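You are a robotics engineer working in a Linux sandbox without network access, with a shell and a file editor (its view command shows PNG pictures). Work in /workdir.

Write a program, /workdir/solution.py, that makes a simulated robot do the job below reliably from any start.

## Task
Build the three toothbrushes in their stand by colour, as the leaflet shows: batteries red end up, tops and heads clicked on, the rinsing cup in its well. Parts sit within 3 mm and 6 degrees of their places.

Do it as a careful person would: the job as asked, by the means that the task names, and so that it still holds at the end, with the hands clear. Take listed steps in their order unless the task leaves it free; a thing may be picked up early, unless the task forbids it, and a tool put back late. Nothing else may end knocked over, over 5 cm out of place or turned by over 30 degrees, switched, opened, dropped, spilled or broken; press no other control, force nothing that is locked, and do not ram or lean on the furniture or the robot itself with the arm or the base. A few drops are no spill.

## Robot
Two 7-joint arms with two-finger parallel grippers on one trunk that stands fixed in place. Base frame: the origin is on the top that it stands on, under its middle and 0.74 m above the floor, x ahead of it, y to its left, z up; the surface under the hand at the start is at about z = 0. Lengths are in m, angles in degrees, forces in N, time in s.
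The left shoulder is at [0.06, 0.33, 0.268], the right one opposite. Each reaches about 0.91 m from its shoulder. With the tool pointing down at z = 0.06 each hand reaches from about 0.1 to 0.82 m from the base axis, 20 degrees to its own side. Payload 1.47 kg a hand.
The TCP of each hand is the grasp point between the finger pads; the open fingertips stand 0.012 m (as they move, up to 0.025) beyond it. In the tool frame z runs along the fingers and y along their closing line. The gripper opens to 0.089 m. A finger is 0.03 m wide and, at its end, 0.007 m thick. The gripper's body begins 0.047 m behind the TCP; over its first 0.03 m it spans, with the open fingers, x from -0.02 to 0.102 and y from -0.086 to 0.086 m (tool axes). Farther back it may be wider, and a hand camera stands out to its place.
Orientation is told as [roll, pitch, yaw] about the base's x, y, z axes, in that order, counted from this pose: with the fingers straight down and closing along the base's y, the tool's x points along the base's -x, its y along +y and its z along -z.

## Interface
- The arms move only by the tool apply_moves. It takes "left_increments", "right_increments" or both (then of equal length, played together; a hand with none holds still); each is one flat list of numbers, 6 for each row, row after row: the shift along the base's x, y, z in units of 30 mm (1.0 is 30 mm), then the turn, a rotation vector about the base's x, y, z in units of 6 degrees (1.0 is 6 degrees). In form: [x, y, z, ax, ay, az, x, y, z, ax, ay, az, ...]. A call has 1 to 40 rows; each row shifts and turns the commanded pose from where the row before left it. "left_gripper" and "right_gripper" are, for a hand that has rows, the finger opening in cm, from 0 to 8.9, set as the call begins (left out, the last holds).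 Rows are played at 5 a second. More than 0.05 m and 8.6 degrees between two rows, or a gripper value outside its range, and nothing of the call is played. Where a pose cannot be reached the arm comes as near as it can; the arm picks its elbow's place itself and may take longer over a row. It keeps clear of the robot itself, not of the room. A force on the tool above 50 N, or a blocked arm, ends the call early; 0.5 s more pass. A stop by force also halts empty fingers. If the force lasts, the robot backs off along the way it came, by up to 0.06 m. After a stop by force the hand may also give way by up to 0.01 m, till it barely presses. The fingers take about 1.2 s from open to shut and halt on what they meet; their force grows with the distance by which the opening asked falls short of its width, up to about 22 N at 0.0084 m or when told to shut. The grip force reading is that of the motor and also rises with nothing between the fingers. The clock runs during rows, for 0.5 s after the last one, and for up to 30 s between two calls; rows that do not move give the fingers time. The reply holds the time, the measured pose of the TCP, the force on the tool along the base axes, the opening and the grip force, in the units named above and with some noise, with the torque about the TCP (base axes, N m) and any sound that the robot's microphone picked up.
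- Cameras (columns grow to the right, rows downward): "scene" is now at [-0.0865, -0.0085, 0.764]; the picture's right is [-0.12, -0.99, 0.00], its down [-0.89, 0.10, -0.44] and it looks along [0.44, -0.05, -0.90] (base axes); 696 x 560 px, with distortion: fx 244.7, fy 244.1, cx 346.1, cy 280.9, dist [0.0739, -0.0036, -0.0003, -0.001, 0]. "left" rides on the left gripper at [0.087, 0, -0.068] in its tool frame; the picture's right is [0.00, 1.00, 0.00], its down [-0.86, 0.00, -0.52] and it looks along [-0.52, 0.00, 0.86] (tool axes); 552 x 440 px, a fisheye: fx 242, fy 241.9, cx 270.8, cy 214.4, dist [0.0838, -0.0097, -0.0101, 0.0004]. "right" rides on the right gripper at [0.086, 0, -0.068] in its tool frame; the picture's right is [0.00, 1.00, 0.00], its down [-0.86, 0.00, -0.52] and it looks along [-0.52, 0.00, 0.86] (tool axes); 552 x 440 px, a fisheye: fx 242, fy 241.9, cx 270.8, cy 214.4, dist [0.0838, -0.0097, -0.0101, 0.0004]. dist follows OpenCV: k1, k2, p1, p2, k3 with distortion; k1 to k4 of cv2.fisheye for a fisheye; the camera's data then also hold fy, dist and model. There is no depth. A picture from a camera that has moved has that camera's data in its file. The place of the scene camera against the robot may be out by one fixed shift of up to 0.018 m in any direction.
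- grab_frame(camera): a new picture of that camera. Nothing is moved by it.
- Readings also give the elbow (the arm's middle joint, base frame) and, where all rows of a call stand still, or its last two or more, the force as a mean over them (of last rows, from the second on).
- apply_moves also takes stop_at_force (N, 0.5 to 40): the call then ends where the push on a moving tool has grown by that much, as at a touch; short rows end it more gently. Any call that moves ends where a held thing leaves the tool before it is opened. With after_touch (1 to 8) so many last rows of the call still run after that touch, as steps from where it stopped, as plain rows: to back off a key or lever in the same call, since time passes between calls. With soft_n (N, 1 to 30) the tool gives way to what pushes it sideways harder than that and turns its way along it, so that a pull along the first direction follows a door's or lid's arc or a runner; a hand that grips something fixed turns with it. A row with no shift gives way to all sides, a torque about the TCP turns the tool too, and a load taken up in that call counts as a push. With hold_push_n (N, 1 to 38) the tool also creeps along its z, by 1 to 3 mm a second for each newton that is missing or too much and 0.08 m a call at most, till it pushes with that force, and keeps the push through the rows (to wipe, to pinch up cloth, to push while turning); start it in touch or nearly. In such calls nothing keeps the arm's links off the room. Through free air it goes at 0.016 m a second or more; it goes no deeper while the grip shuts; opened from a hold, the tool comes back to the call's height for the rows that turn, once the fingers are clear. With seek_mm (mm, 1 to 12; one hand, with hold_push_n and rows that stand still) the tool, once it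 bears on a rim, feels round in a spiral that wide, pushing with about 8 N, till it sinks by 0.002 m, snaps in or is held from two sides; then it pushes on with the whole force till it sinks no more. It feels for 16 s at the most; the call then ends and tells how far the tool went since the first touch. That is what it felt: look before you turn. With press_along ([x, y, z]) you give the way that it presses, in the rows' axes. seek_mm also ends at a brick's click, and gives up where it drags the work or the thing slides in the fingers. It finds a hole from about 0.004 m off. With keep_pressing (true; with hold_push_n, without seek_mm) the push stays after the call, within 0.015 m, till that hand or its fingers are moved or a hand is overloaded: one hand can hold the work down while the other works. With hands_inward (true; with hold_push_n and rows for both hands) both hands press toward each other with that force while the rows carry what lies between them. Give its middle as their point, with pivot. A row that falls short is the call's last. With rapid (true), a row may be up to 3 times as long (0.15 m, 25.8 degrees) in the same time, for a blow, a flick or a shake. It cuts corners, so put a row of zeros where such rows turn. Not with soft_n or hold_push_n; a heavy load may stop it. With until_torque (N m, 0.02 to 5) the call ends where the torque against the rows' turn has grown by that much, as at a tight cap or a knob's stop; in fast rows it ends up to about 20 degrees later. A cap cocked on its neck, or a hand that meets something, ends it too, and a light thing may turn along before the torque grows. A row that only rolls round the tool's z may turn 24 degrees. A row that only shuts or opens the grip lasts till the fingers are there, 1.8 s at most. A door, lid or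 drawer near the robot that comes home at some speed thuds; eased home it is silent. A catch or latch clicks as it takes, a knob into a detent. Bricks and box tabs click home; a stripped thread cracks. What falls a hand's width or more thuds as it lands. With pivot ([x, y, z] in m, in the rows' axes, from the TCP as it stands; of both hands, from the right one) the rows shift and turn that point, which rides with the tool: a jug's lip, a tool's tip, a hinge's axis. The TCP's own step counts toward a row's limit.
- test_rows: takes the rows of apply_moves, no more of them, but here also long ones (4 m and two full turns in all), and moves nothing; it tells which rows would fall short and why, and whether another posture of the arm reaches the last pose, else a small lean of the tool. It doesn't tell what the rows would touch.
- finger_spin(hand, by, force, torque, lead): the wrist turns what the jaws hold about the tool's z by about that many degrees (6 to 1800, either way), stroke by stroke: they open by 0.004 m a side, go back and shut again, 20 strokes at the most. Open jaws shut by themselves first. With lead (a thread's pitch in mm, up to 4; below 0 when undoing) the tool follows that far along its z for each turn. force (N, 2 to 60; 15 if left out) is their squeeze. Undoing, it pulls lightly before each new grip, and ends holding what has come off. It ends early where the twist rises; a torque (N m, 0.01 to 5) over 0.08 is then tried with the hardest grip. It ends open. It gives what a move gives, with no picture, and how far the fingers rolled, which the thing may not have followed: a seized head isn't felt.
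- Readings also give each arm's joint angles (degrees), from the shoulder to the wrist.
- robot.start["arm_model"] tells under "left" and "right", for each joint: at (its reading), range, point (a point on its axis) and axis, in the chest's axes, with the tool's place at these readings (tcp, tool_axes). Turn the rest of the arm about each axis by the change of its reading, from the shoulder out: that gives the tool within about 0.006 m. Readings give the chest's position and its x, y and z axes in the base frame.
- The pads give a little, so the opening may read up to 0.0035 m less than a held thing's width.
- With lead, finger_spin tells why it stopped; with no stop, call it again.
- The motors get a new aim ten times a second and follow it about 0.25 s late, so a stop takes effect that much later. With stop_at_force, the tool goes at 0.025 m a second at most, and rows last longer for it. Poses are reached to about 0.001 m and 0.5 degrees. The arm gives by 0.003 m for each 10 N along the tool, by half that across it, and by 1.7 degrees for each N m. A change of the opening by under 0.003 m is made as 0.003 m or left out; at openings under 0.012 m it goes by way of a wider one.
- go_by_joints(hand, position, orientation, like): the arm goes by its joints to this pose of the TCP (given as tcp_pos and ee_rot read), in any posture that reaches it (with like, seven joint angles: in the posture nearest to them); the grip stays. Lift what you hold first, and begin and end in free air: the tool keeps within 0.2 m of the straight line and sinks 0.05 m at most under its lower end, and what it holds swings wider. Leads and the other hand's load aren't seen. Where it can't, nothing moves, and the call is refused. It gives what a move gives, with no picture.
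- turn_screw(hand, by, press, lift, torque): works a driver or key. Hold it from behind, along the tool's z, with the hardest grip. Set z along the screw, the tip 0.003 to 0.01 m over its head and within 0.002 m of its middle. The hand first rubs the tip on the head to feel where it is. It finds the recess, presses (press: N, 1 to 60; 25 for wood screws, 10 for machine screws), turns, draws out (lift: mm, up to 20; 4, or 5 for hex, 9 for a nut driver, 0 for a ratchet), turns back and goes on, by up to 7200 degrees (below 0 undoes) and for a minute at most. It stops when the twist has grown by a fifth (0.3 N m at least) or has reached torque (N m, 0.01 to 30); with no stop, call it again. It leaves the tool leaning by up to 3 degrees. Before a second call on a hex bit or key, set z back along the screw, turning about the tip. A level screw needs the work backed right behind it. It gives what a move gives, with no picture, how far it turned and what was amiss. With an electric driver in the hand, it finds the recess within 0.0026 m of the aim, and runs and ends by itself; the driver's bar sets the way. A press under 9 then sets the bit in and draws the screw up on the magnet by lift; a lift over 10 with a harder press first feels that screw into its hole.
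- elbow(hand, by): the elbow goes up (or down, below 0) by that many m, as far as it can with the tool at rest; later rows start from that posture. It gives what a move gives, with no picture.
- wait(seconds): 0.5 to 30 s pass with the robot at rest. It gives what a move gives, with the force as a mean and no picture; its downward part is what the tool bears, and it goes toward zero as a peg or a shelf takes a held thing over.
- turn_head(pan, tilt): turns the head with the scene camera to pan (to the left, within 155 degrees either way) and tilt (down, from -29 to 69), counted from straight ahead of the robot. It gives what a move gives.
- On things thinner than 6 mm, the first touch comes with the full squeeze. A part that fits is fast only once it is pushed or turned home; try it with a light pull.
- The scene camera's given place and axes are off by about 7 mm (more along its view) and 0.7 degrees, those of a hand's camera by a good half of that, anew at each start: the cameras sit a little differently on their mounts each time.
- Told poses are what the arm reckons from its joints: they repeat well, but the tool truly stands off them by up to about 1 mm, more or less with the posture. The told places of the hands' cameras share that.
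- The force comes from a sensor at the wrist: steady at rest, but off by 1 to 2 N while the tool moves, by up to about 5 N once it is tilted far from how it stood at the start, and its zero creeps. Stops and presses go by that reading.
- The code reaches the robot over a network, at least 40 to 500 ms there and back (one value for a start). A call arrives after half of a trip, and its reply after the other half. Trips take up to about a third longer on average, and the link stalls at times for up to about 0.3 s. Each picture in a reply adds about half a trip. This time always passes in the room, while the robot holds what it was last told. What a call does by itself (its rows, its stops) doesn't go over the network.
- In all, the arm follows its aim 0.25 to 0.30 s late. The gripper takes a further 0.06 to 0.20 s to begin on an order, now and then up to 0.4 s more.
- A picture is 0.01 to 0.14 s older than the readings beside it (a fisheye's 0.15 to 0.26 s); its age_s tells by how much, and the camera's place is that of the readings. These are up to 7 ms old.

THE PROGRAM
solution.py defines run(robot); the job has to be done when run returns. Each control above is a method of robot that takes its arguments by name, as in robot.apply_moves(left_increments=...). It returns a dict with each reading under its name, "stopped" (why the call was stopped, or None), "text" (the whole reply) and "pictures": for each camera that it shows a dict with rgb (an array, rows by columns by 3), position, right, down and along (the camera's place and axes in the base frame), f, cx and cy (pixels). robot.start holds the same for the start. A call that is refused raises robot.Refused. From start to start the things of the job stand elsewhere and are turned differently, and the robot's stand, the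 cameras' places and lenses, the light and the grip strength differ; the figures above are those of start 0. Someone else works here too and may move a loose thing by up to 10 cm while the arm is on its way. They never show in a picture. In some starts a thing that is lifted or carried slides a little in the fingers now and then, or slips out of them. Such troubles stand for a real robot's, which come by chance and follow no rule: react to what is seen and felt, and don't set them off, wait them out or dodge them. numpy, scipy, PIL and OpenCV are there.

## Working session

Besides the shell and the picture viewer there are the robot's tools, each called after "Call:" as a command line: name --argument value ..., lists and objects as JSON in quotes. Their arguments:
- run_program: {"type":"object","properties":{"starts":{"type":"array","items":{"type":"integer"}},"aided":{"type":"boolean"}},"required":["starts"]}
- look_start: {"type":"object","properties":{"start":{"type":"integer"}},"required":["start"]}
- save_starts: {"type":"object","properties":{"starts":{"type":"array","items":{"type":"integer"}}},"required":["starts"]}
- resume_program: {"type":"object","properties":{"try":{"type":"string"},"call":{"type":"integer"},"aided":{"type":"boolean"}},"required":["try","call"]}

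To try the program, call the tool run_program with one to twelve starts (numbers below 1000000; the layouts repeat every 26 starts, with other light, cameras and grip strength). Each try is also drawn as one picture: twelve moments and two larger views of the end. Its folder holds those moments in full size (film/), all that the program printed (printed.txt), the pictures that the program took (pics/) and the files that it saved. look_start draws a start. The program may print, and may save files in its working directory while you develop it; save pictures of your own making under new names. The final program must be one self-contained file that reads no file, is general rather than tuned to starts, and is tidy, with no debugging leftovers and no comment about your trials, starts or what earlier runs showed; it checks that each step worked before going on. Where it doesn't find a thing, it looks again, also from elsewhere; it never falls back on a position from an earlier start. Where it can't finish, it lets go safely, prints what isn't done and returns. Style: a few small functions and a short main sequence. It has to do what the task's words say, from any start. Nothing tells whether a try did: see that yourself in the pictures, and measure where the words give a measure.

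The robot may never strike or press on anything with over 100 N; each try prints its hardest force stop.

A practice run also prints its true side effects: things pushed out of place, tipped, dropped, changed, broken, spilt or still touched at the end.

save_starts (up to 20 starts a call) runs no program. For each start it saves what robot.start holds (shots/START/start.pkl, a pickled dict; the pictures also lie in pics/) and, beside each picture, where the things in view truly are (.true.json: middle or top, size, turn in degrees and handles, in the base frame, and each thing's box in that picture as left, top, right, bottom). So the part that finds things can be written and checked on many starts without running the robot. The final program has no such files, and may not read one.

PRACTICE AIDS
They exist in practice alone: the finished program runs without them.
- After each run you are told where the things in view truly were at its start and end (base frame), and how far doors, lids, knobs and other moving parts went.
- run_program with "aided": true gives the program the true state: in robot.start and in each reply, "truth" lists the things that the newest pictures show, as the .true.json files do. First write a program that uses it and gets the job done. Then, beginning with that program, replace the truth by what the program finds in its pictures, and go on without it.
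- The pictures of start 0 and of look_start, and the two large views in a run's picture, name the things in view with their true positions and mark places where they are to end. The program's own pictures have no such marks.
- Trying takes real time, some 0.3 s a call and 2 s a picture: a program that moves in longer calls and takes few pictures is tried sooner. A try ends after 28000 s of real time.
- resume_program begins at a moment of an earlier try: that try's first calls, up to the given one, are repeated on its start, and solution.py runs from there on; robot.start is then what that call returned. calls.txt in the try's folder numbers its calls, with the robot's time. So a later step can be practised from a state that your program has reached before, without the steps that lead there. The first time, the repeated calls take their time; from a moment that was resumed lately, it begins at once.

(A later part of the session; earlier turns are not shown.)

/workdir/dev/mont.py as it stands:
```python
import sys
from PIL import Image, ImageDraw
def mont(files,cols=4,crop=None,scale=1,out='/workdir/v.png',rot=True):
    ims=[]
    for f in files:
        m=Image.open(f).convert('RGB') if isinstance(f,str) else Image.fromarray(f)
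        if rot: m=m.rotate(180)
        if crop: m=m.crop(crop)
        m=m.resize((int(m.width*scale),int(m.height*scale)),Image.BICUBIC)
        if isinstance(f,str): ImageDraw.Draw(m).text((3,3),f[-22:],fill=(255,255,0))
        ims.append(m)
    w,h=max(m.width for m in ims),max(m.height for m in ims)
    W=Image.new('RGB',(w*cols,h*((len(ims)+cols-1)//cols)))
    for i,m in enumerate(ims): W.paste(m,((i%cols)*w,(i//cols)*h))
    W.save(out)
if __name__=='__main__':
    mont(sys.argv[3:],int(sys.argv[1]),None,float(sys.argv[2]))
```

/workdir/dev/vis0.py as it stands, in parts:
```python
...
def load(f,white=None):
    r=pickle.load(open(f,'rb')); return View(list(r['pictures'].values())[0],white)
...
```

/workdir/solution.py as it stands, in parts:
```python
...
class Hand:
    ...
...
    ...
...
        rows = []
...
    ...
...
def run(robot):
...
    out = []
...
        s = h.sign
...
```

View /workdir/v.png

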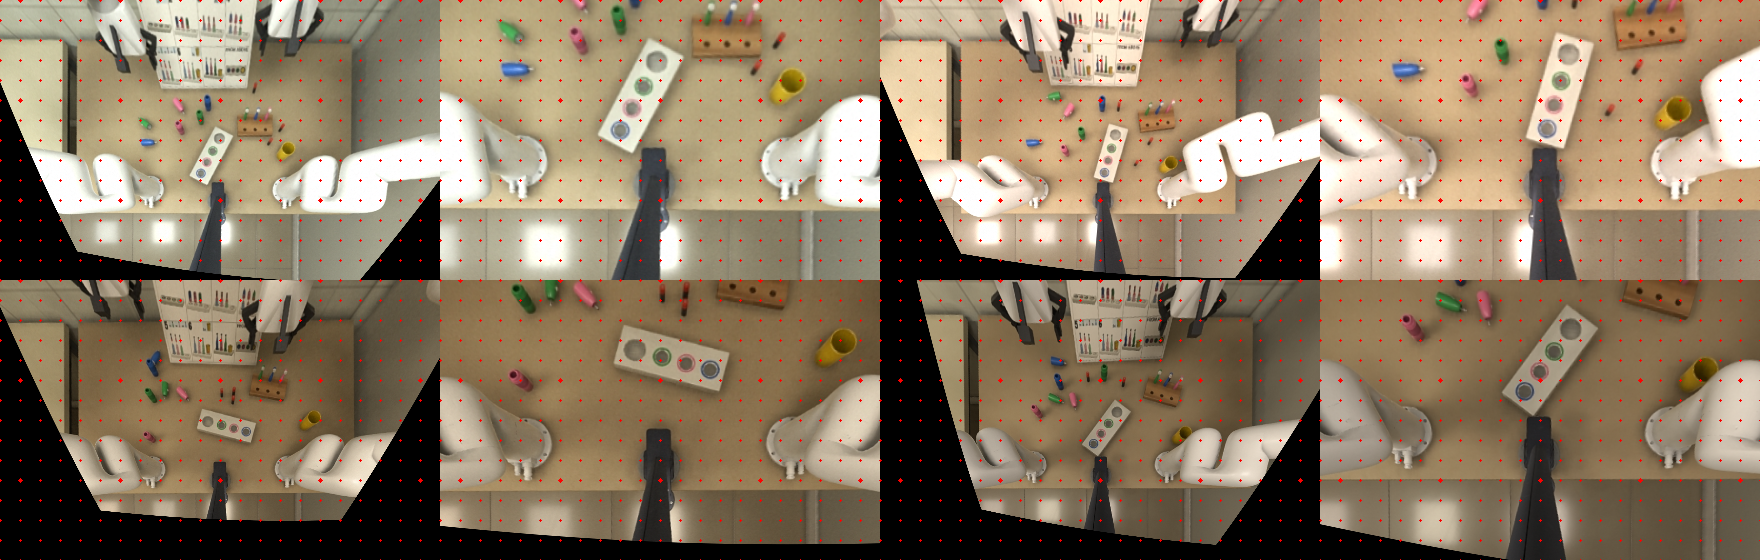

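```bash
cd /workdir && mkdir -p src && cat > src/a_base.py <<'E'
"""Builds three toothbrushes in their stand in the leaflet's order, then puts the cup in its well.

Poses are 4 x 4 matrices in the base frame. A part's z is its axis and its button or bristles face -x.
A hand's z runs from the TCP back to the wrist, its fingers close along y and its camera sits at -x.
"""
from dataclasses import dataclass
from functools import cache
from itertools import product

import cv2
import numpy as np
from numpy.linalg import inv, norm
from scipy.spatial.transform import Rotation

MM = 0.001


# ---------------------------------------------------------------- geometry

def pose(place=(0, 0, 0), yaw=0.0, pitch=0.0):
    (c, cp), (s, sp) = np.cos(np.radians([yaw, pitch])), np.sin(np.radians([yaw, pitch]))
    x, y, z = place
    return np.array([[c * cp, -s, c * sp, x], [s * cp, c, s * sp, y], [-sp, 0, cp, z], [0, 0, 0, 1]])


def put(T, points):
    return points @ T[:3, :3].T + T[:3, 3]


def raised(T, height):
    return pose((0, 0, height)) @ T


def moved(T, step):
    """T after a shift and a turn (rotation vector) about its own origin, both in base axes."""
    T = T.copy()
    T[:3, :3] = Rotation.from_rotvec(step[3:]).as_matrix() @ T[:3, :3]
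    T[:3, 3] += step[:3]
    return T


def step_between(A, B):
    return np.r_[B[:3, 3] - A[:3, 3], Rotation.from_matrix(B[:3, :3] @ A[:3, :3].T).as_rotvec()]


def distance(A, B):
    return norm(A[:3, 3] - B[:3, 3])


def yaw_of(T):
    return np.degrees(np.arctan2(-T[0, 1], T[1, 1]))


def pitch_of(T):
    return np.degrees(np.arctan2(-T[2, 0], T[2, 2]))


def wrapped(angle):
    return (angle + 180) % 360 - 180


def unit(v):
    return v / (norm(v, axis=-1, keepdims=True) + 1e-12)


def lathe(*profile, sides=32):
    """Points of a round body about z, from (height, radius) pairs in mm."""
    a = np.linspace(0, 2 * np.pi, sides, endpoint=False)
    return np.concatenate([np.c_[r * np.cos(a), r * np.sin(a), np.full(sides, z)] for z, r in profile]) * MM


def lattice(xs, ys, zs):
    return np.array(list(product(xs, ys, zs)), float) * MM
E
cat > dev/collect.py <<'E'
import pickle
class Hand:
    def __init__(self, robot, side):
        self.robot, self.side = robot, side
        self.sign = 1 if side == 'left' else -1
        self.shoulder = np.array([0.06, 0.33 * self.sign])
        self.read(robot.start); self.aim = self.pose
    def read(self, reply):
        self.reply = reply
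        self.pose = pose(reply[f'{self.side}_tcp_pos'])
        self.pose[:3, :3] = Rotation.from_euler('xyz', reply[f'{self.side}_ee_rot'], degrees=True).as_matrix()
        self.opening = reply[f'{self.side}_opening']
    def bearing(self, T):
        x, y = put(T, np.array([0, 0, .247]))[:2] - self.shoulder
        return np.degrees(np.arctan2(y, x)), np.hypot(x, y)
    def twist(self, T):
        return (self.sign * (yaw_of(T) - self.bearing(T)[0]) + 25) % 360 - 25
    def across(self, A, B):
        yaws = [self.bearing(T)[0] + self.sign * self.twist(T) for T in (A, B)]
        ends = np.array([[*T[:3, 3], yaw, pitch_of(T)] for T, yaw in zip((A, B), yaws)])
        count = int(np.ceil(max(distance(A, B) / .08, abs(ends[1, 3:] - ends[0, 3:]).max() / 40, 1)))
        nearest = min(.28, *norm(ends[:, :2] - self.shoulder, axis=1))
        path = []
        for q in np.linspace(*ends, count + 1)[1:]:
            out = q[:2] - self.shoulder
            path.append(pose((*(self.shoulder + out * max(1, nearest / norm(out))), q[2]), *q[3:]))
        return path
    def play(self, path, **opt):
        rows = []
        for A, B in zip([self.aim] + path, path):
            s = step_between(A, B); n = int(np.ceil(max(norm(s[:3]) / .04, np.degrees(norm(s[3:])) / 8, 1)))
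            rows += [np.r_[s[:3] / .03, np.degrees(s[3:]) / 6] / n] * n
        for i in range(0, len(rows), 40):
            self.read(self.robot.apply_moves(**{self.side + '_increments': np.ravel(rows[i:i + 40]).tolist()}, **opt))
        self.aim = path[-1]
        if distance(self.aim, self.pose) > .004: print('SHORT', self.side, self.aim[:3, 3].round(3), self.pose[:3, 3]); self.aim = self.pose
    def go(self, T): self.play(self.across(self.aim, T))
    def look(self, out, tag):
        self.read(self.robot.wait(seconds=.5))
        r = self.robot.grab_frame(camera=self.side)
        p = r['pictures'][self.side]
        out.append(dict(side=self.side, tag=tag, pic=p, pose=self.pose, opening=self.opening, truth=r.get('truth'), joints=self.reply[self.side + '_joint angles'], elbow=self.reply[self.side + '_elbow']))
def run(robot):
    L, R = Hand(robot, 'left'), Hand(robot, 'right')
    out = []
    st = [t for t in robot.start['truth'] if 'stand' in t['name']][0]
    c = np.array(st['centre']) + pose(yaw=st['yaw'])[:3, :3] @ [-.0368, .0044, 0]
    for h in (R, L):
        h.play([raised(h.aim, max(0, .3 - h.aim[2, 3]))])
        h.go(pose((.33, .46 * h.sign, .3), 30 * h.sign + 25 * h.sign))
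    for h in (L, R):
        s = h.sign
        for x, y, yaw in ((.34, .36, 30), (.36, .06, 0), (.36, .14, 130), (.32, .42, 190)):
            h.go(pose((x, y * s, .28), yaw * s)); h.look(out, 'survey')
        for tw, z, back in ((230, .2, 0), (140, .14, .03), (50, .14, -.03), (50, .22, .05)):
            az = h.bearing(pose(c))[0]
            T = pose((c[0], c[1], z), az + s * tw) @ pose((back, 0, 0))
            h.go(T); h.look(out, 'cal')
        h.play([raised(h.aim, .08)])
        h.go(pose((.3, .52 * s, .3), 120 * s))
    pickle.dump(out, open('views.pkl', 'wb'))
    print([round(o['elbow'][2], 2) for o in out])
E
cat src/a_base.py dev/collect.py > solution.py && python3 -c "import solution"
```

```text
(no output)
```

Call:
run_program --starts '[1,2]' --aided true

```text
start 1: the program ran to its end; ended at 91 s after 56 calls; force stops 0; side effects: none; picture: runs/010_start1/film.png
truly, at the start (base frame, m): toothbrush stand middle [0.25, -0.072, 0.015], turned -79.0 degrees; rinsing cup middle [0.293, -0.472, 0.041], turned -76.0 degrees; blue brush grip middle [0.25, 0.159, 0.037], turned 37.0 degrees; battery middle [0.429, -0.153, 0.025], turned -38.0 degrees; pink brush grip middle [0.367, 0.065, 0.037], turned -101.0 degrees; battery middle [0.211, -0.363, 0.025], turned 109.0 degrees; green brush grip middle [0.363, 0.005, 0.037], turned -125.0 degrees; battery middle [0.139, -0.241, 0.025], turned 173.0 degrees; blue motor top middle [0.27, 0.272, 0.014], turned -163.0 degrees; blue brush head middle [0.444, -0.309, 0.054], turned -93.0 degrees; pink motor top middle [0.327, 0.119, 0.014], turned 6.0 degrees; pink brush head middle [0.442, -0.359, 0.054], turned -93.0 degrees; green motor top middle [0.429, 0.208, 0.014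], turned 102.0 degrees; green brush head middle [0.447, -0.259, 0.054], turned -93.0 degrees; parts block middle [0.418, -0.308, 0.016], turned -93.0 degrees; leaflet middle [0.601, -0.043, 0.133], turned -94.0 degrees
truly, at the end (base frame, m): toothbrush stand middle [0.25, -0.072, 0.015], turned -79.0 degrees; rinsing cup middle [0.293, -0.472, 0.041], turned -76.0 degrees; blue brush grip middle [0.25, 0.159, 0.037], turned 37.0 degrees; battery middle [0.429, -0.153, 0.025], turned -38.0 degrees; pink brush grip middle [0.367, 0.065, 0.037], turned -101.0 degrees; battery middle [0.211, -0.363, 0.025], turned 109.0 degrees; green brush grip middle [0.363, 0.005, 0.037], turned -125.0 degrees; battery middle [0.139, -0.241, 0.025], turned 173.0 degrees; blue motor top middle [0.27, 0.272, 0.014], turned -163.0 degrees; blue brush head middle [0.444, -0.309, 0.054], turned -93.0 degrees; pink motor top middle [0.327, 0.119, 0.014], turned 6.0 degrees; pink brush head middle [0.442, -0.359, 0.054], turned -93.0 degrees; green motor top middle [0.429, 0.208, 0.014], turned 102.0 degrees; green brush head middle [0.447, -0.259, 0.054], turned -93.0 degrees; parts block middle [0.418, -0.308, 0.016], turned -93.0 degrees
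[0.51, 0.56, 0.56, 0.52, 0.56, 0.56, 0.57, 0.56, 0.48, 0.56, 0.56, 0.5, 0.56, 0.56, 0.56, 0.56]

start 2: the program ran to its end; ended at 95 s after 56 calls; force stops 0; side effects: none; picture: runs/010_start2/film.png
truly, at the start (base frame, m): toothbrush stand middle [0.307, 0.04, 0.015], turned 91.0 degrees; rinsing cup middle [0.135, -0.432, 0.041], turned 21.0 degrees; blue brush grip middle [0.123, 0.075, 0.037], turned 117.0 degrees; battery middle [0.344, -0.205, 0.025], turned 149.0 degrees; pink brush grip middle [0.14, 0.178, 0.037], turned -168.0 degrees; battery middle [0.426, -0.143, 0.025], turned -54.0 degrees; green brush grip middle [0.181, 0.24, 0.037], turned -175.0 degrees; battery middle [0.54, -0.363, 0.025], turned 17.0 degrees; blue motor top middle [0.394, 0.363, 0.014], turned -65.0 degrees; blue brush head middle [0.448, -0.364, 0.054], turned -66.0 degrees; pink motor top middle [0.472, -0.041, 0.014], turned -127.0 degrees; pink brush head middle [0.468, -0.41, 0.054], turned -66.0 degrees; green motor top middle [0.429, 0.111, 0.014], turned 73.0 degrees; green brush head middle [0.428, -0.318, 0.054], turned -66.0 degrees; parts block middle [0.424, -0.375, 0.016], turned -66.0 degrees; leaflet middle [0.641, -0.112, 0.133], turned -87.0 degrees
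truly, at the end (base frame, m): toothbrush stand middle [0.307, 0.04, 0.015], turned 91.0 degrees; rinsing cup middle [0.135, -0.432, 0.041], turned 21.0 degrees; blue brush grip middle [0.123, 0.075, 0.037], turned 117.0 degrees; battery middle [0.344, -0.205, 0.025], turned 149.0 degrees; pink brush grip middle [0.14, 0.178, 0.037], turned -168.0 degrees; battery middle [0.426, -0.143, 0.025], turned -54.0 degrees; green brush grip middle [0.181, 0.24, 0.037], turned -175.0 degrees; battery middle [0.54, -0.363, 0.025], turned 17.0 degrees; blue motor top middle [0.394, 0.363, 0.014], turned -65.0 degrees; blue brush head middle [0.448, -0.364, 0.054], turned -66.0 degrees; pink motor top middle [0.472, -0.041, 0.014], turned -127.0 degrees; pink brush head middle [0.468, -0.41, 0.054], turned -66.0 degrees; green motor top middle [0.429, 0.111, 0.014], turned 73.0 degrees; green brush head middle [0.428, -0.318, 0.054], turned -66.0 degrees; parts block middle [0.424, -0.375, 0.016], turned -66.0 degrees
[0.51, 0.56, 0.56, 0.52, 0.56, 0.56, 0.56, 0.56, 0.47, 0.56, 0.55, 0.49, 0.57, 0.56, 0.56, 0.56]
```

```bash
cd /workdir && ls runs/010_start1 runs/010_start1/pics | head -30 && python3 - <<'E'
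import pickle,sys
sys.path.insert(0,'dev')
from mont import mont
o=pickle.load(open('runs/010_start2/views.pkl','rb'))
mont([x['pic']['rgb'] for x in o],4,scale=.75)
E
```

```text
runs/010_start1:
calls.txt
film
film.png
pics
printed.txt
solution.py
views.pkl

runs/010_start1/pics:
000_left.json
000_left.png
000_right.json
000_right.png
000_scene.json
000_scene.png
008_left.json
008_left.png
012_left.json
012_left.png
016_left.json
016_left.png
020_left.json
020_left.png
024_left.json
024_left.png
027_left.json
027_left.png
031_left.json
031_left.png
```

View /workdir/v.png

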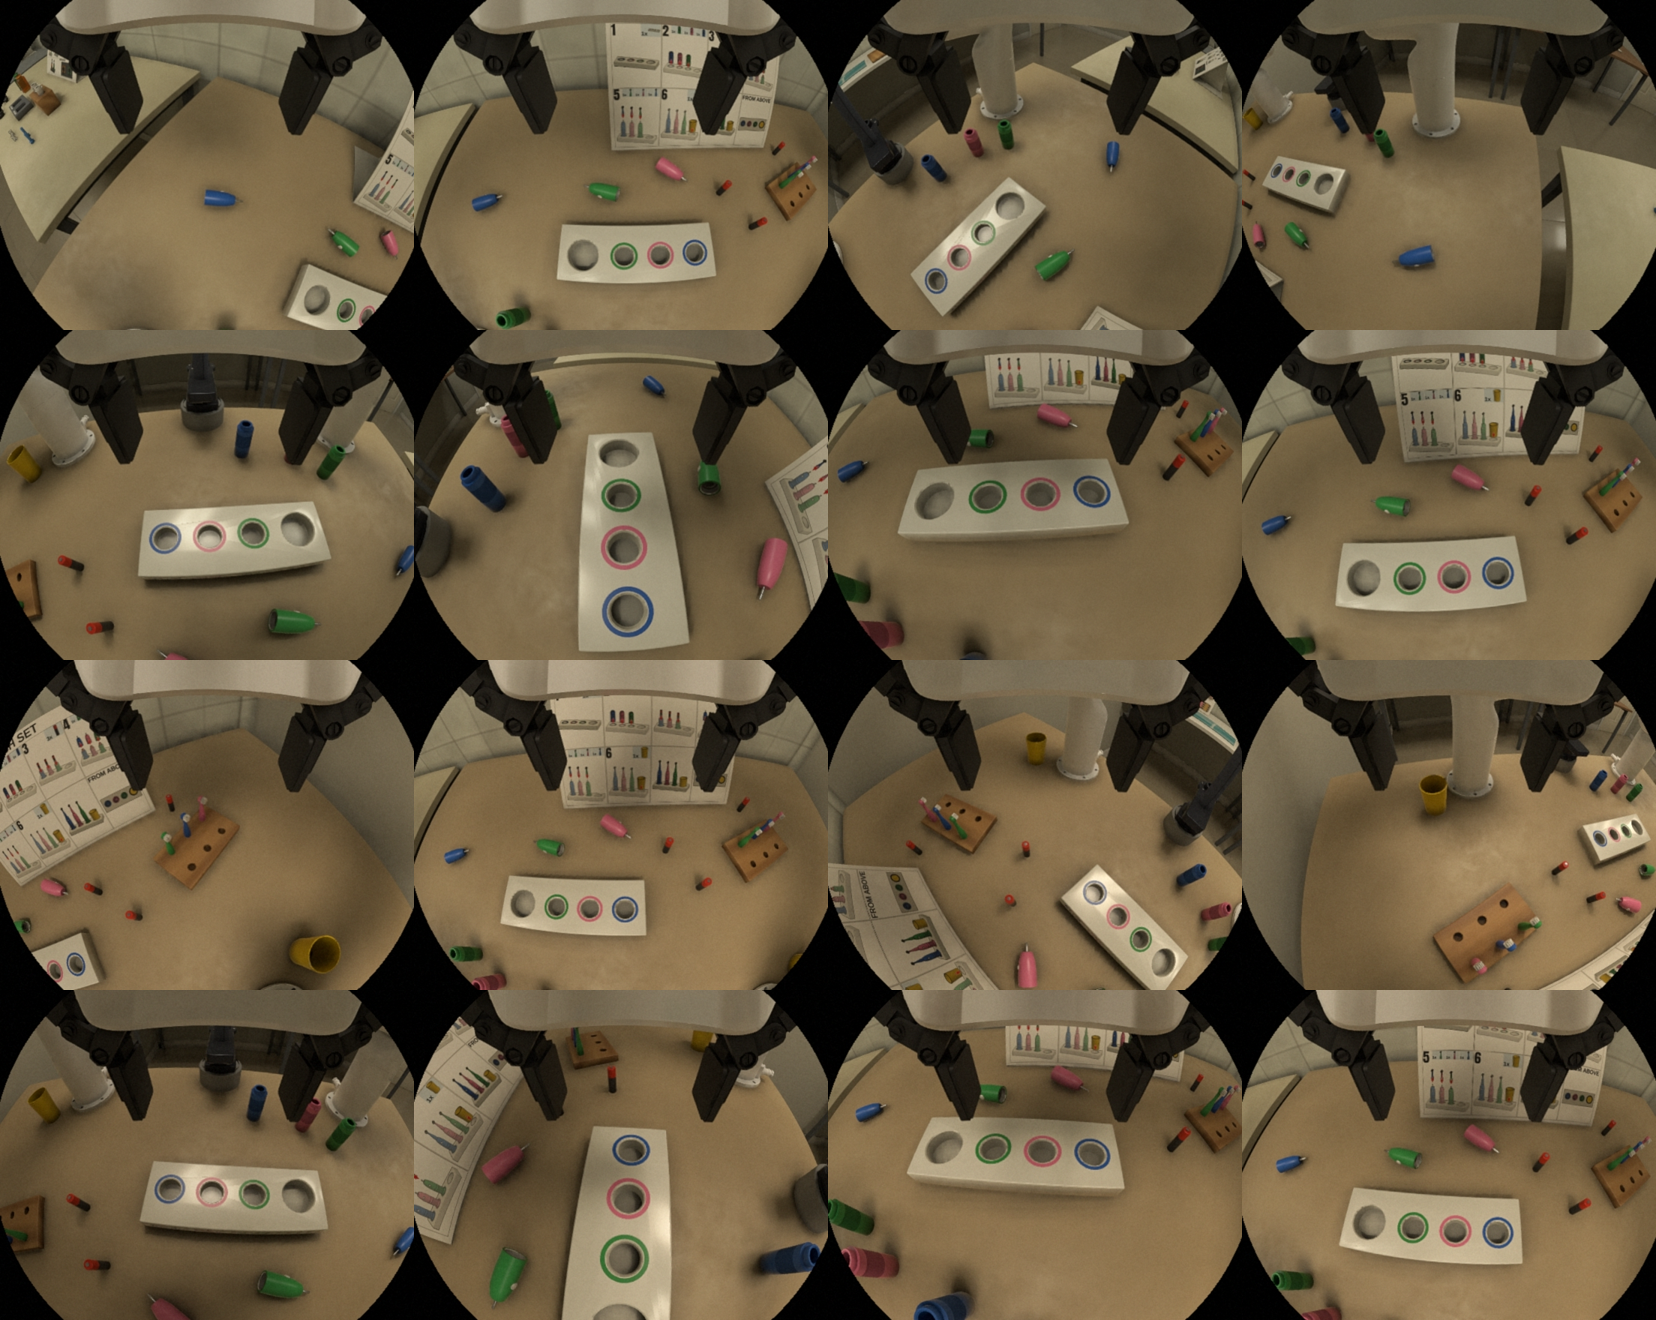

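Call:
run_program --starts '[4,6,7,9,13,21]' --aided true

```text
start 4: the program ran to its end; ended at 89 s after 56 calls; force stops 0; side effects: none; picture: runs/011_start4/film.png
truly, at the start (base frame, m): toothbrush stand middle [0.198, -0.062, 0.015], turned 14.0 degrees; rinsing cup middle [0.129, -0.43, 0.041], turned -29.0 degrees; blue brush grip middle [0.223, 0.061, 0.037], turned -29.0 degrees; battery middle [0.532, -0.085, 0.025], turned 5.0 degrees; pink brush grip middle [0.384, 0.004, 0.037], turned -16.0 degrees; battery middle [0.419, -0.346, 0.025], turned -155.0 degrees; green brush grip middle [0.479, 0.204, 0.037], turned 177.0 degrees; battery middle [0.327, -0.202, 0.025], turned -99.0 degrees; blue motor top middle [0.402, 0.274, 0.014], turned 41.0 degrees; blue brush head middle [0.535, -0.282, 0.054], turned -101.0 degrees; pink motor top middle [0.351, 0.079, 0.014], turned -52.0 degrees; pink brush head middle [0.525, -0.331, 0.054], turned -101.0 degrees; green motor top middle [0.3, 0.132, 0.014], turned 106.0 degrees; green brush head middle [0.544, -0.232, 0.054], turned -101.0 degrees; parts block middle [0.509, -0.277, 0.016], turned -101.0 degrees; leaflet middle [0.663, 0.066, 0.133], turned -89.0 degrees
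truly, at the end (base frame, m): toothbrush stand middle [0.198, -0.062, 0.015], turned 14.0 degrees; rinsing cup middle [0.129, -0.43, 0.041], turned -29.0 degrees; blue brush grip middle [0.223, 0.061, 0.037], turned -29.0 degrees; battery middle [0.532, -0.085, 0.025], turned 5.0 degrees; pink brush grip middle [0.384, 0.004, 0.037], turned -16.0 degrees; battery middle [0.419, -0.346, 0.025], turned -155.0 degrees; green brush grip middle [0.479, 0.204, 0.037], turned 177.0 degrees; battery middle [0.327, -0.202, 0.025], turned -99.0 degrees; blue motor top middle [0.402, 0.274, 0.014], turned 41.0 degrees; blue brush head middle [0.535, -0.282, 0.054], turned -101.0 degrees; pink motor top middle [0.351, 0.079, 0.014], turned -52.0 degrees; pink brush head middle [0.525, -0.331, 0.054], turned -101.0 degrees; green motor top middle [0.3, 0.132, 0.014], turned 106.0 degrees; green brush head middle [0.544, -0.232, 0.054], turned -101.0 degrees; parts block middle [0.509, -0.277, 0.016], turned -101.0 degrees
[0.49, 0.56, 0.56, 0.51, 0.56, 0.56, 0.56, 0.56, 0.47, 0.56, 0.55, 0.49, 0.53, 0.53, 0.52, 0.53]

start 6: the program ran to its end; ended at 89 s after 56 calls; force stops 0; side effects: none; picture: runs/011_start6/film.png
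truly, at the start (base frame, m): toothbrush stand middle [0.319, 0.076, 0.015], turned -82.0 degrees; rinsing cup middle [0.203, -0.249, 0.041], turned 172.0 degrees; blue brush grip middle [0.544, 0.434, 0.037], turned -126.0 degrees; battery middle [0.425, -0.366, 0.025], turned -171.0 degrees; pink brush grip middle [0.212, 0.09, 0.037], turned 14.0 degrees; battery middle [0.309, -0.105, 0.025], turned -158.0 degrees; green brush grip middle [0.426, 0.148, 0.037], turned -85.0 degrees; battery middle [0.16, 0.09, 0.025], turned 102.0 degrees; blue motor top middle [0.27, 0.468, 0.014], turned 32.0 degrees; blue brush head middle [0.44, -0.175, 0.054], turned -96.0 degrees; pink motor top middle [0.24, 0.292, 0.014], turned -169.0 degrees; pink brush head middle [0.436, -0.225, 0.054], turned -96.0 degrees; green motor top middle [0.297, 0.387, 0.014], turned -171.0 degrees; green brush head middle [0.445, -0.125, 0.054], turned -96.0 degrees; leaflet middle [0.567, 0.149, 0.133], turned -93.0 degrees; parts block middle [0.414, -0.172, 0.016], turned -96.0 degrees
truly, at the end (base frame, m): toothbrush stand middle [0.319, 0.076, 0.015], turned -82.0 degrees; rinsing cup middle [0.203, -0.249, 0.041], turned 172.0 degrees; blue brush grip middle [0.544, 0.434, 0.037], turned -126.0 degrees; battery middle [0.425, -0.366, 0.025], turned -171.0 degrees; pink brush grip middle [0.212, 0.09, 0.037], turned 14.0 degrees; battery middle [0.309, -0.105, 0.025], turned -158.0 degrees; green brush grip middle [0.426, 0.148, 0.037], turned -85.0 degrees; battery middle [0.16, 0.09, 0.025], turned 102.0 degrees; blue motor top middle [0.27, 0.468, 0.014], turned 32.0 degrees; blue brush head middle [0.44, -0.175, 0.054], turned -96.0 degrees; pink motor top middle [0.24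, 0.292, 0.014], turned -169.0 degrees; pink brush head middle [0.436, -0.225, 0.054], turned -96.0 degrees; green motor top middle [0.297, 0.387, 0.014], turned -171.0 degrees; green brush head middle [0.445, -0.125, 0.054], turned -96.0 degrees
[0.52, 0.57, 0.56, 0.52, 0.55, 0.56, 0.56, 0.56, 0.5, 0.56, 0.56, 0.51, 0.55, 0.55, 0.54, 0.53]

start 7: the program ran to its end; ended at 82 s after 56 calls; force stops 0; side effects: none; picture: runs/011_start7/film.png
truly, at the start (base frame, m): toothbrush stand middle [0.379, -0.165, 0.015], turned -164.0 degrees; rinsing cup middle [0.296, -0.53, 0.041], turned -140.0 degrees; blue brush grip middle [0.173, 0.225, 0.037], turned 125.0 degrees; battery middle [0.334, -0.339, 0.025], turned -34.0 degrees; pink brush grip middle [0.389, 0.078, 0.037], turned -15.0 degrees; battery middle [0.238, -0.441, 0.025], turned -83.0 degrees; green brush grip middle [0.265, 0.286, 0.037], turned 129.0 degrees; battery middle [0.212, -0.207, 0.025], turned 54.0 degrees; blue motor top middle [0.47, 0.2, 0.014], turned -3.0 degrees; blue brush head middle [0.461, -0.421, 0.054], turned -99.0 degrees; pink motor top middle [0.306, -0.021, 0.037], turned -87.0 degrees; pink brush head middle [0.454, -0.47, 0.054], turned -99.0 degrees; green motor top middle [0.319, 0.035, 0.037], turned -76.0 degrees; green brush head middle [0.469, -0.371, 0.054], turned -99.0 degrees; parts block middle [0.435, -0.417, 0.016], turned -99.0 degrees; leaflet middle [0.651, -0.159, 0.133], turned -86.0 degrees
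truly, at the end (base frame, m): toothbrush stand middle [0.379, -0.165, 0.015], turned -164.0 degrees; rinsing cup middle [0.296, -0.53, 0.041], turned -140.0 degrees; blue brush grip middle [0.173, 0.225, 0.037], turned 125.0 degrees; battery middle [0.334, -0.339, 0.025], turned -34.0 degrees; pink brush grip middle [0.389, 0.078, 0.037], turned -15.0 degrees; battery middle [0.238, -0.441, 0.025], turned -83.0 degrees; green brush grip middle [0.265, 0.286, 0.037], turned 129.0 degrees; battery middle [0.212, -0.207, 0.025], turned 54.0 degrees; blue motor top middle [0.47, 0.2, 0.014], turned -3.0 degrees; blue brush head middle [0.461, -0.421, 0.054], turned -99.0 degrees; pink motor top middle [0.306, -0.021, 0.037], turned -87.0 degrees; pink brush head middle [0.454, -0.47, 0.054], turned -99.0 degrees; green motor top middle [0.319, 0.035, 0.037], turned -76.0 degrees; green brush head middle [0.469, -0.371, 0.054], turned -99.0 degrees; parts block middle [0.435, -0.417, 0.016], turned -99.0 degrees
SHORT right [ 0.36 -0.14  0.28] [ 0.3599 -0.0732  0.2799]
SHORT right [ 0.32 -0.42  0.28] [ 0.3599 -0.0732  0.2801]
SHORT right [ 0.416 -0.159  0.2  ] [ 0.3599 -0.0732  0.2801]
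SHORT right [ 0.403 -0.186  0.14 ] [ 0.3599 -0.0732  0.2801]
SHORT right [ 0.388 -0.147  0.14 ] [ 0.3749 -0.1134  0.2052]
[0.53, 0.56, 0.55, 0.52, 0.48, 0.46, 0.42, 0.42, 0.42, 0.24, 0.21, 0.21, 0.21, 0.21, 0.18, 0.25]

start 9: the program ran to its end; ended at 93 s after 56 calls; force stops 0; side effects: none; picture: runs/011_start9/film.png
truly, at the start (base frame, m): toothbrush stand middle [0.262, -0.031, 0.015], turned 75.0 degrees; rinsing cup middle [0.272, -0.414, 0.041], turned -2.0 degrees; blue brush grip middle [0.531, 0.315, 0.037], turned -97.0 degrees; battery middle [0.425, -0.067, 0.025], turned 137.0 degrees; pink brush grip middle [0.206, 0.33, 0.037], turned 64.0 degrees; battery middle [0.385, -0.063, 0.025], turned -168.0 degrees; green brush grip middle [0.402, 0.322, 0.037], turned -40.0 degrees; battery middle [0.42, -0.01, 0.025], turned -89.0 degrees; blue motor top middle [0.607, 0.305, 0.014], turned -27.0 degrees; blue brush head middle [0.482, -0.241, 0.054], turned -101.0 degrees; pink motor top middle [0.418, 0.173, 0.014], turned -138.0 degrees; pink brush head middle [0.472, -0.29, 0.054], turned -101.0 degrees; green motor top middle [0.437, 0.265, 0.014], turned 178.0 degrees; green brush head middle [0.491, -0.192, 0.054], turned -101.0 degrees; parts block middle [0.456, -0.236, 0.016], turned -101.0 degrees; leaflet middle [0.672, 0.028, 0.133], turned -92.0 degrees
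truly, at the end (base frame, m): toothbrush stand middle [0.262, -0.031, 0.015], turned 75.0 degrees; rinsing cup middle [0.272, -0.414, 0.041], turned -2.0 degrees; blue brush grip middle [0.531, 0.315, 0.037], turned -97.0 degrees; battery middle [0.425, -0.067, 0.025], turned 137.0 degrees; pink brush grip middle [0.206, 0.33, 0.037], turned 64.0 degrees; battery middle [0.385, -0.063, 0.025], turned -168.0 degrees; green brush grip middle [0.402, 0.322, 0.037], turned -40.0 degrees; battery middle [0.42, -0.01, 0.025], turned -89.0 degrees; blue motor top middle [0.607, 0.305, 0.014], turned -27.0 degrees; blue brush head middle [0.482, -0.241, 0.054], turned -101.0 degrees; pink motor top middle [0.418, 0.173, 0.014], turned -138.0 degrees; pink brush head middle [0.472, -0.29, 0.054], turned -101.0 degrees; green motor top middle [0.437, 0.265, 0.014], turned 178.0 degrees; green brush head middle [0.491, -0.192, 0.054], turned -101.0 degrees; parts block middle [0.456, -0.236, 0.016], turned -101.0 degrees
[0.49, 0.56, 0.55, 0.51, 0.56, 0.56, 0.56, 0.56, 0.49, 0.56, 0.56, 0.51, 0.55, 0.55, 0.55, 0.56]

start 13: the program ran to its end; ended at 92 s after 56 calls; force stops 0; side effects: none; picture: runs/011_start13/film.png
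truly, at the start (base frame, m): toothbrush stand middle [0.231, -0.013, 0.015], turned -164.0 degrees; rinsing cup middle [0.147, -0.463, 0.041], turned -26.0 degrees; blue brush grip middle [0.385, 0.176, 0.037], turned -74.0 degrees; battery middle [0.187, -0.127, 0.025], turned 129.0 degrees; pink brush grip middle [0.403, 0.328, 0.037], turned 44.0 degrees; battery middle [0.386, -0.47, 0.025], turned 18.0 degrees; green brush grip middle [0.482, -0.125, 0.037], turned -173.0 degrees; battery middle [0.221, -0.389, 0.025], turned -31.0 degrees; blue motor top middle [0.483, 0.258, 0.014], turned 3.0 degrees; blue brush head middle [0.473, -0.287, 0.054], turned -95.0 degrees; pink motor top middle [0.461, 0.077, 0.014], turned -4.0 degrees; pink brush head middle [0.468, -0.337, 0.054], turned -95.0 degrees; green motor top middle [0.297, 0.166, 0.014], turned 62.0 degrees; green brush head middle [0.477, -0.237, 0.054], turned -95.0 degrees; parts block middle [0.447, -0.285, 0.016], turned -95.0 degrees; leaflet middle [0.652, -0.157, 0.133], turned -97.0 degrees
truly, at the end (base frame, m): toothbrush stand middle [0.231, -0.013, 0.015], turned -164.0 degrees; rinsing cup middle [0.147, -0.463, 0.041], turned -26.0 degrees; blue brush grip middle [0.385, 0.176, 0.037], turned -74.0 degrees; battery middle [0.187, -0.127, 0.025], turned 129.0 degrees; pink brush grip middle [0.403, 0.328, 0.037], turned 44.0 degrees; battery middle [0.386, -0.47, 0.025], turned 18.0 degrees; green brush grip middle [0.482, -0.125, 0.037], turned -173.0 degrees; battery middle [0.221, -0.389, 0.025], turned -31.0 degrees; blue motor top middle [0.483, 0.258, 0.014], turned 3.0 degrees; blue brush head middle [0.473, -0.287, 0.054], turned -95.0 degrees; pink motor top middle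 [0.461, 0.077, 0.014], turned -4.0 degrees; pink brush head middle [0.468, -0.337, 0.054], turned -95.0 degrees; green motor top middle [0.297, 0.166, 0.014], turned 62.0 degrees; green brush head middle [0.477, -0.237, 0.054], turned -95.0 degrees; parts block middle [0.447, -0.285, 0.016], turned -95.0 degrees
[0.51, 0.56, 0.56, 0.52, 0.56, 0.57, 0.57, 0.57, 0.49, 0.56, 0.56, 0.51, 0.56, 0.57, 0.56, 0.57]

start 21: the program ran to its end; ended at 89 s after 56 calls; force stops 0; side effects: none; picture: runs/011_start21/film.png
truly, at the start (base frame, m): toothbrush stand middle [0.235, -0.046, 0.015], turned 106.0 degrees; rinsing cup middle [0.264, -0.375, 0.041], turned 64.0 degrees; blue brush grip middle [0.428, 0.286, 0.037], turned 15.0 degrees; battery middle [0.375, -0.126, 0.025], turned -95.0 degrees; pink brush grip middle [0.487, 0.164, 0.037], turned 138.0 degrees; battery middle [0.388, -0.027, 0.025], turned 152.0 degrees; green brush grip middle [0.308, 0.388, 0.037], turned 119.0 degrees; battery middle [0.364, 0.081, 0.025], turned -160.0 degrees; blue motor top middle [0.415, 0.169, 0.037], turned -50.0 degrees; blue brush head middle [0.473, -0.304, 0.054], turned -98.0 degrees; pink motor top middle [0.452, 0.073, 0.014], turned -145.0 degrees; pink brush head middle [0.466, -0.354, 0.054], turned -98.0 degrees; green motor top middle [0.324, 0.237, 0.014], turned 1.0 degrees; green brush head middle [0.48, -0.255, 0.054], turned -98.0 degrees; parts block middle [0.447, -0.301, 0.016], turned -98.0 degrees; leaflet middle [0.639, -0.028, 0.133], turned -85.0 degrees
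truly, at the end (base frame, m): toothbrush stand middle [0.235, -0.046, 0.015], turned 106.0 degrees; rinsing cup middle [0.264, -0.375, 0.041], turned 64.0 degrees; blue brush grip middle [0.428, 0.286, 0.037], turned 15.0 degrees; battery middle [0.375, -0.126, 0.025], turned -95.0 degrees; pink brush grip middle [0.487, 0.164, 0.037], turned 138.0 degrees; battery middle [0.388, -0.027, 0.025], turned 152.0 degrees; green brush grip middle [0.308, 0.388, 0.037], turned 119.0 degrees; battery middle [0.364, 0.081, 0.025], turned -160.0 degrees; blue motor top middle [0.415, 0.169, 0.037], turned -50.0 degrees; blue brush head middle [0.473, -0.304, 0.054], turned -98.0 degrees; pink motor top middle [0.452, 0.073, 0.014], turned -145.0 degrees; pink brush head middle [0.466, -0.354, 0.054], turned -98.0 degrees; green motor top middle [0.324, 0.237, 0.014], turned 1.0 degrees; green brush head middle [0.48, -0.255, 0.054], turned -98.0 degrees; parts block middle [0.447, -0.301, 0.016], turned -98.0 degrees
[0.52, 0.57, 0.56, 0.52, 0.56, 0.56, 0.56, 0.56, 0.47, 0.56, 0.55, 0.49, 0.55, 0.54, 0.54, 0.54]
```

```bash
cd /workdir && python3 - <<'E'
import pickle,numpy as np
np.set_printoptions(suppress=True,linewidth=200,precision=2)
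for s in range(26):
    d=pickle.load(open(f'shots/{s}/start.pkl','rb'))
    print(s,*[f"{np.array(d[h+'_tcp_pos'])} {np.round(d[h+'_joint angles']).astype(int)} e{d[h+'_elbow'][2]:.2f}" for h in('left','right')])
for r in ('011_start7','011_start9'):
  for o in pickle.load(open(f'runs/{r}/views.pkl','rb'))[8:]:
    print(o['side'],o['pose'][:3,3],round(np.degrees(np.arctan2(o['pose'][1,0],o['pose'][0,0]))),np.round(o['joints']).astype(int),o['elbow'])
E
sed -n 1,6p runs/011_start7/calls.txt | cut -c1-200;  sed -n 30,42p runs/011_start7/calls.txt | cut -c1-300
```

```text
0 [0.43 0.26 0.25] [  77  -36  -55  130  -30   75 -143] e0.52 [ 0.42 -0.18  0.31] [  83  -28  -49  120  -22   80 -139] e0.54
1 [0.44 0.13 0.27] [  44   -9  -15  119   -2   69 -151] e0.57 [ 0.5  -0.31  0.27] [  77  -20  -66  117  -19   72 -161] e0.55
2 [0.38 0.11 0.35] [  50  -18  -12  114   -4   83 -141] e0.56 [ 0.39 -0.25  0.32] [  75  -41  -43  126  -27   87 -139] e0.51
3 [0.36 0.3  0.35] [  80  -57  -40  125  -34  102 -133] e0.46 [ 0.39 -0.06  0.28] [  36  -10    4  120    1   70 -141] e0.57
4 [0.37 0.13 0.31] [  61  -24  -23  124  -10   78 -138] e0.56 [ 0.42 -0.2   0.31] [  81  -32  -48  122  -23   82 -139] e0.54
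5 [0.36 0.16 0.33] [  43  -26  -10  125   -4   81 -145] e0.55 [ 0.55 -0.33  0.22] [ -74   51   97  110  -51   83 -144] e0.46
6 [0.42 0.21 0.25] [  37  -20  -16  133   -6   66 -156] e0.56 [ 0.37 -0.12  0.31] [  56  -22  -19  123   -7   77 -140] e0.56
7 [0.46 0.   0.35] [  25    9   16   85   -3   86 -139] e0.55 [ 0.44 -0.42  0.26] [-68 -26  46 128  19  72 149] e0.55
8 [0.45 0.46 0.26] [-69 -19  46 124  14  69 150] e0.56 [0.46 0.03 0.26] [  35   13    8   96   -2   72 -137] e0.54
9 [0.46 0.27 0.32] [  68  -25  -48  116  -19   81 -154] e0.55 [ 0.36 -0.14  0.32] [  62  -27  -24  124  -11   80 -138] e0.55
10 [0.37 0.28 0.34] [  80  -54  -42  125  -33   99 -134] e0.47 [ 0.39 -0.04  0.28] [  36   -8    5  117    1   71 -139] e0.56
11 [0.4  0.24 0.35] [  84  -42  -45  119  -29   94 -135] e0.51 [ 0.39 -0.04  0.29] [  36   -8    5  116    1   72 -140] e0.57
12 [0.37 0.12 0.33] [  61  -22  -22  120   -8   81 -138] e0.56 [ 0.4  -0.24  0.32] [  75  -40  -43  125  -26   86 -139] e0.52
13 [0.38 0.11 0.31] [  45  -18   -8  121   -2   76 -142] e0.56 [ 0.33 -0.21  0.36] [  60  -39  -23  126  -14   90 -139] e0.53
14 [0.41 0.21 0.25] [  37  -20  -16  132   -6   67 -156] e0.56 [ 0.42 -0.2   0.28] [  80  -31  -49  126  -23   76 -139] e0.54
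15 [0.45 0.46 0.25] [-57 -15  36 126  10  67 154] e0.56 [ 0.46 -0.    0.31] [  30    8   10   93   -1   79 -140] e0.55
16 [0.54 0.34 0.25] [ 100  -41  -81  110  -42   80 -150] e0.49 [ 0.44 -0.13  0.25] [  52   -9  -24  122   -4   66 -150] e0.56
17 [0.36 0.16 0.33] [  62  -31  -24  125  -12   83 -138] e0.54 [ 0.4  -0.23  0.31] [  76  -38  -45  126  -26   84 -138] e0.52
18 [0.38 0.09 0.32] [  38  -16   -1  118    0   78 -143] e0.56 [ 0.38 -0.26  0.32] [  73  -44  -42  128  -28   88 -139] e0.51
19 [0.38 0.37 0.33] [-43 -36  26 128  15  85 157] e0.53 [ 0.55 -0.04  0.27] [   6   21   30   86  -11   75 -142] e0.53
20 [0.41 0.21 0.3 ] [  38  -21  -16  125   -6   76 -155] e0.56 [ 0.44 -0.15  0.29] [  83  -19  -50  119  -15   75 -141] e0.56
21 [0.4  0.24 0.34] [  36  -26  -16  122   -7   83 -158] e0.55 [ 0.43 -0.18  0.28] [  82  -27  -50  124  -21   75 -139] e0.54
22 [0.4  0.23 0.29] [  37  -25  -17  129   -7   75 -157] e0.56 [ 0.36 -0.15  0.34] [  60  -27  -22  123  -10   83 -139] e0.55
23 [0.38 0.08 0.35] [  40  -13   -2  110    0   82 -142] e0.56 [ 0.29 -0.66  0.27] [-92 -18  33 125  10  70 116] e0.56
24 [0.42 0.2  0.3 ] [  38  -20  -16  124   -6   75 -155] e0.56 [ 0.35 -0.17  0.33] [  61  -32  -24  126  -13   84 -138] e0.54
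25 [0.39 0.24 0.29] [  73  -40  -44  131  -27   82 -139] e0.51 [ 0.57 -0.04  0.26] [   4   26   34   82  -15   76 -141] e0.51
right [ 0.34 -0.36  0.28] -30 [-79 -66  44 138  40  98 159] [0.046, -0.0751, 0.42]
right [ 0.36 -0.06  0.28] 0 [ -87 -103   38  114   79  143  159] [0.078, -0.034, 0.2448]
right [ 0.36 -0.07  0.28] -22 [-100 -110   26  115   84  155  176] [0.135, -0.0469, 0.213]
right [ 0.36 -0.07  0.28] -22 [-100 -110   26  115   84  155  176] [0.135, -0.0469, 0.213]
right [ 0.36 -0.07  0.28] -22 [-100 -110   26  115   84  155  176] [0.135, -0.0469, 0.213]
right [ 0.36 -0.07  0.28] -22 [-100 -110   26  115   84  155  176] [0.135, -0.0469, 0.213]
right [ 0.37 -0.11  0.21] -23 [ -89 -116   42  127   84  142  175] [0.092, -0.048, 0.177]
right [ 0.46 -0.18  0.22] -24 [ -97 -100   53  118   80  127  169] [0.1381, -0.0431, 0.249]
right [ 0.34 -0.36  0.28] -30 [  40  -49  -33  141  -24   84 -130] [-0.07, -0.4761, 0.493]
right [ 0.36 -0.06  0.28] 0 [  65  -15  -21  123   -6   71 -133] [0.064, -0.3659, 0.564]
right [ 0.36 -0.14  0.28] -130 [ 44 -24 -10 132  -4  72 -14] [0.0119, -0.3879, 0.556]
right [ 0.32 -0.42  0.28] 170 [ 12 -45 -23 143 -16  80   8] [-0.1051, -0.386, 0.509]
right [ 0.25 -0.07  0.2 ] -175 [ 38 -28  15 147   8  60  43] [-0.0221, -0.376, 0.5498]
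right [ 0.25 -0.1   0.14] -85 [ 54 -26  -3 157  -2  49 -42] [0.014, -0.399, 0.554]
right [ 0.22 -0.07  0.14] 4 [  73  -26  -14  156   -8   49 -119] [0.0481, -0.412, 0.5541]
right [ 0.3  -0.06  0.22] 4 [  70  -22  -20  139   -8   62 -129] [0.0539, -0.3971, 0.5582]
1 0.9 s apply_moves
2 3.2 s apply_moves
3 4.2 s apply_moves
4 8.6 s apply_moves
5 11.0 s apply_moves
6 12.2 s wait
30 52.0 s apply_moves
31 53.6 s apply_moves
32 54.8 s wait
33 55.1 s grab_frame
34 58.1 s apply_moves
35 59.3 s wait
36 59.5 s grab_frame
37 61.3 s apply_moves
38 62.5 s wait
39 62.8 s grab_frame
40 63.9 s apply_moves
41 65.1 s wait
42 65.3 s grab_frame
```

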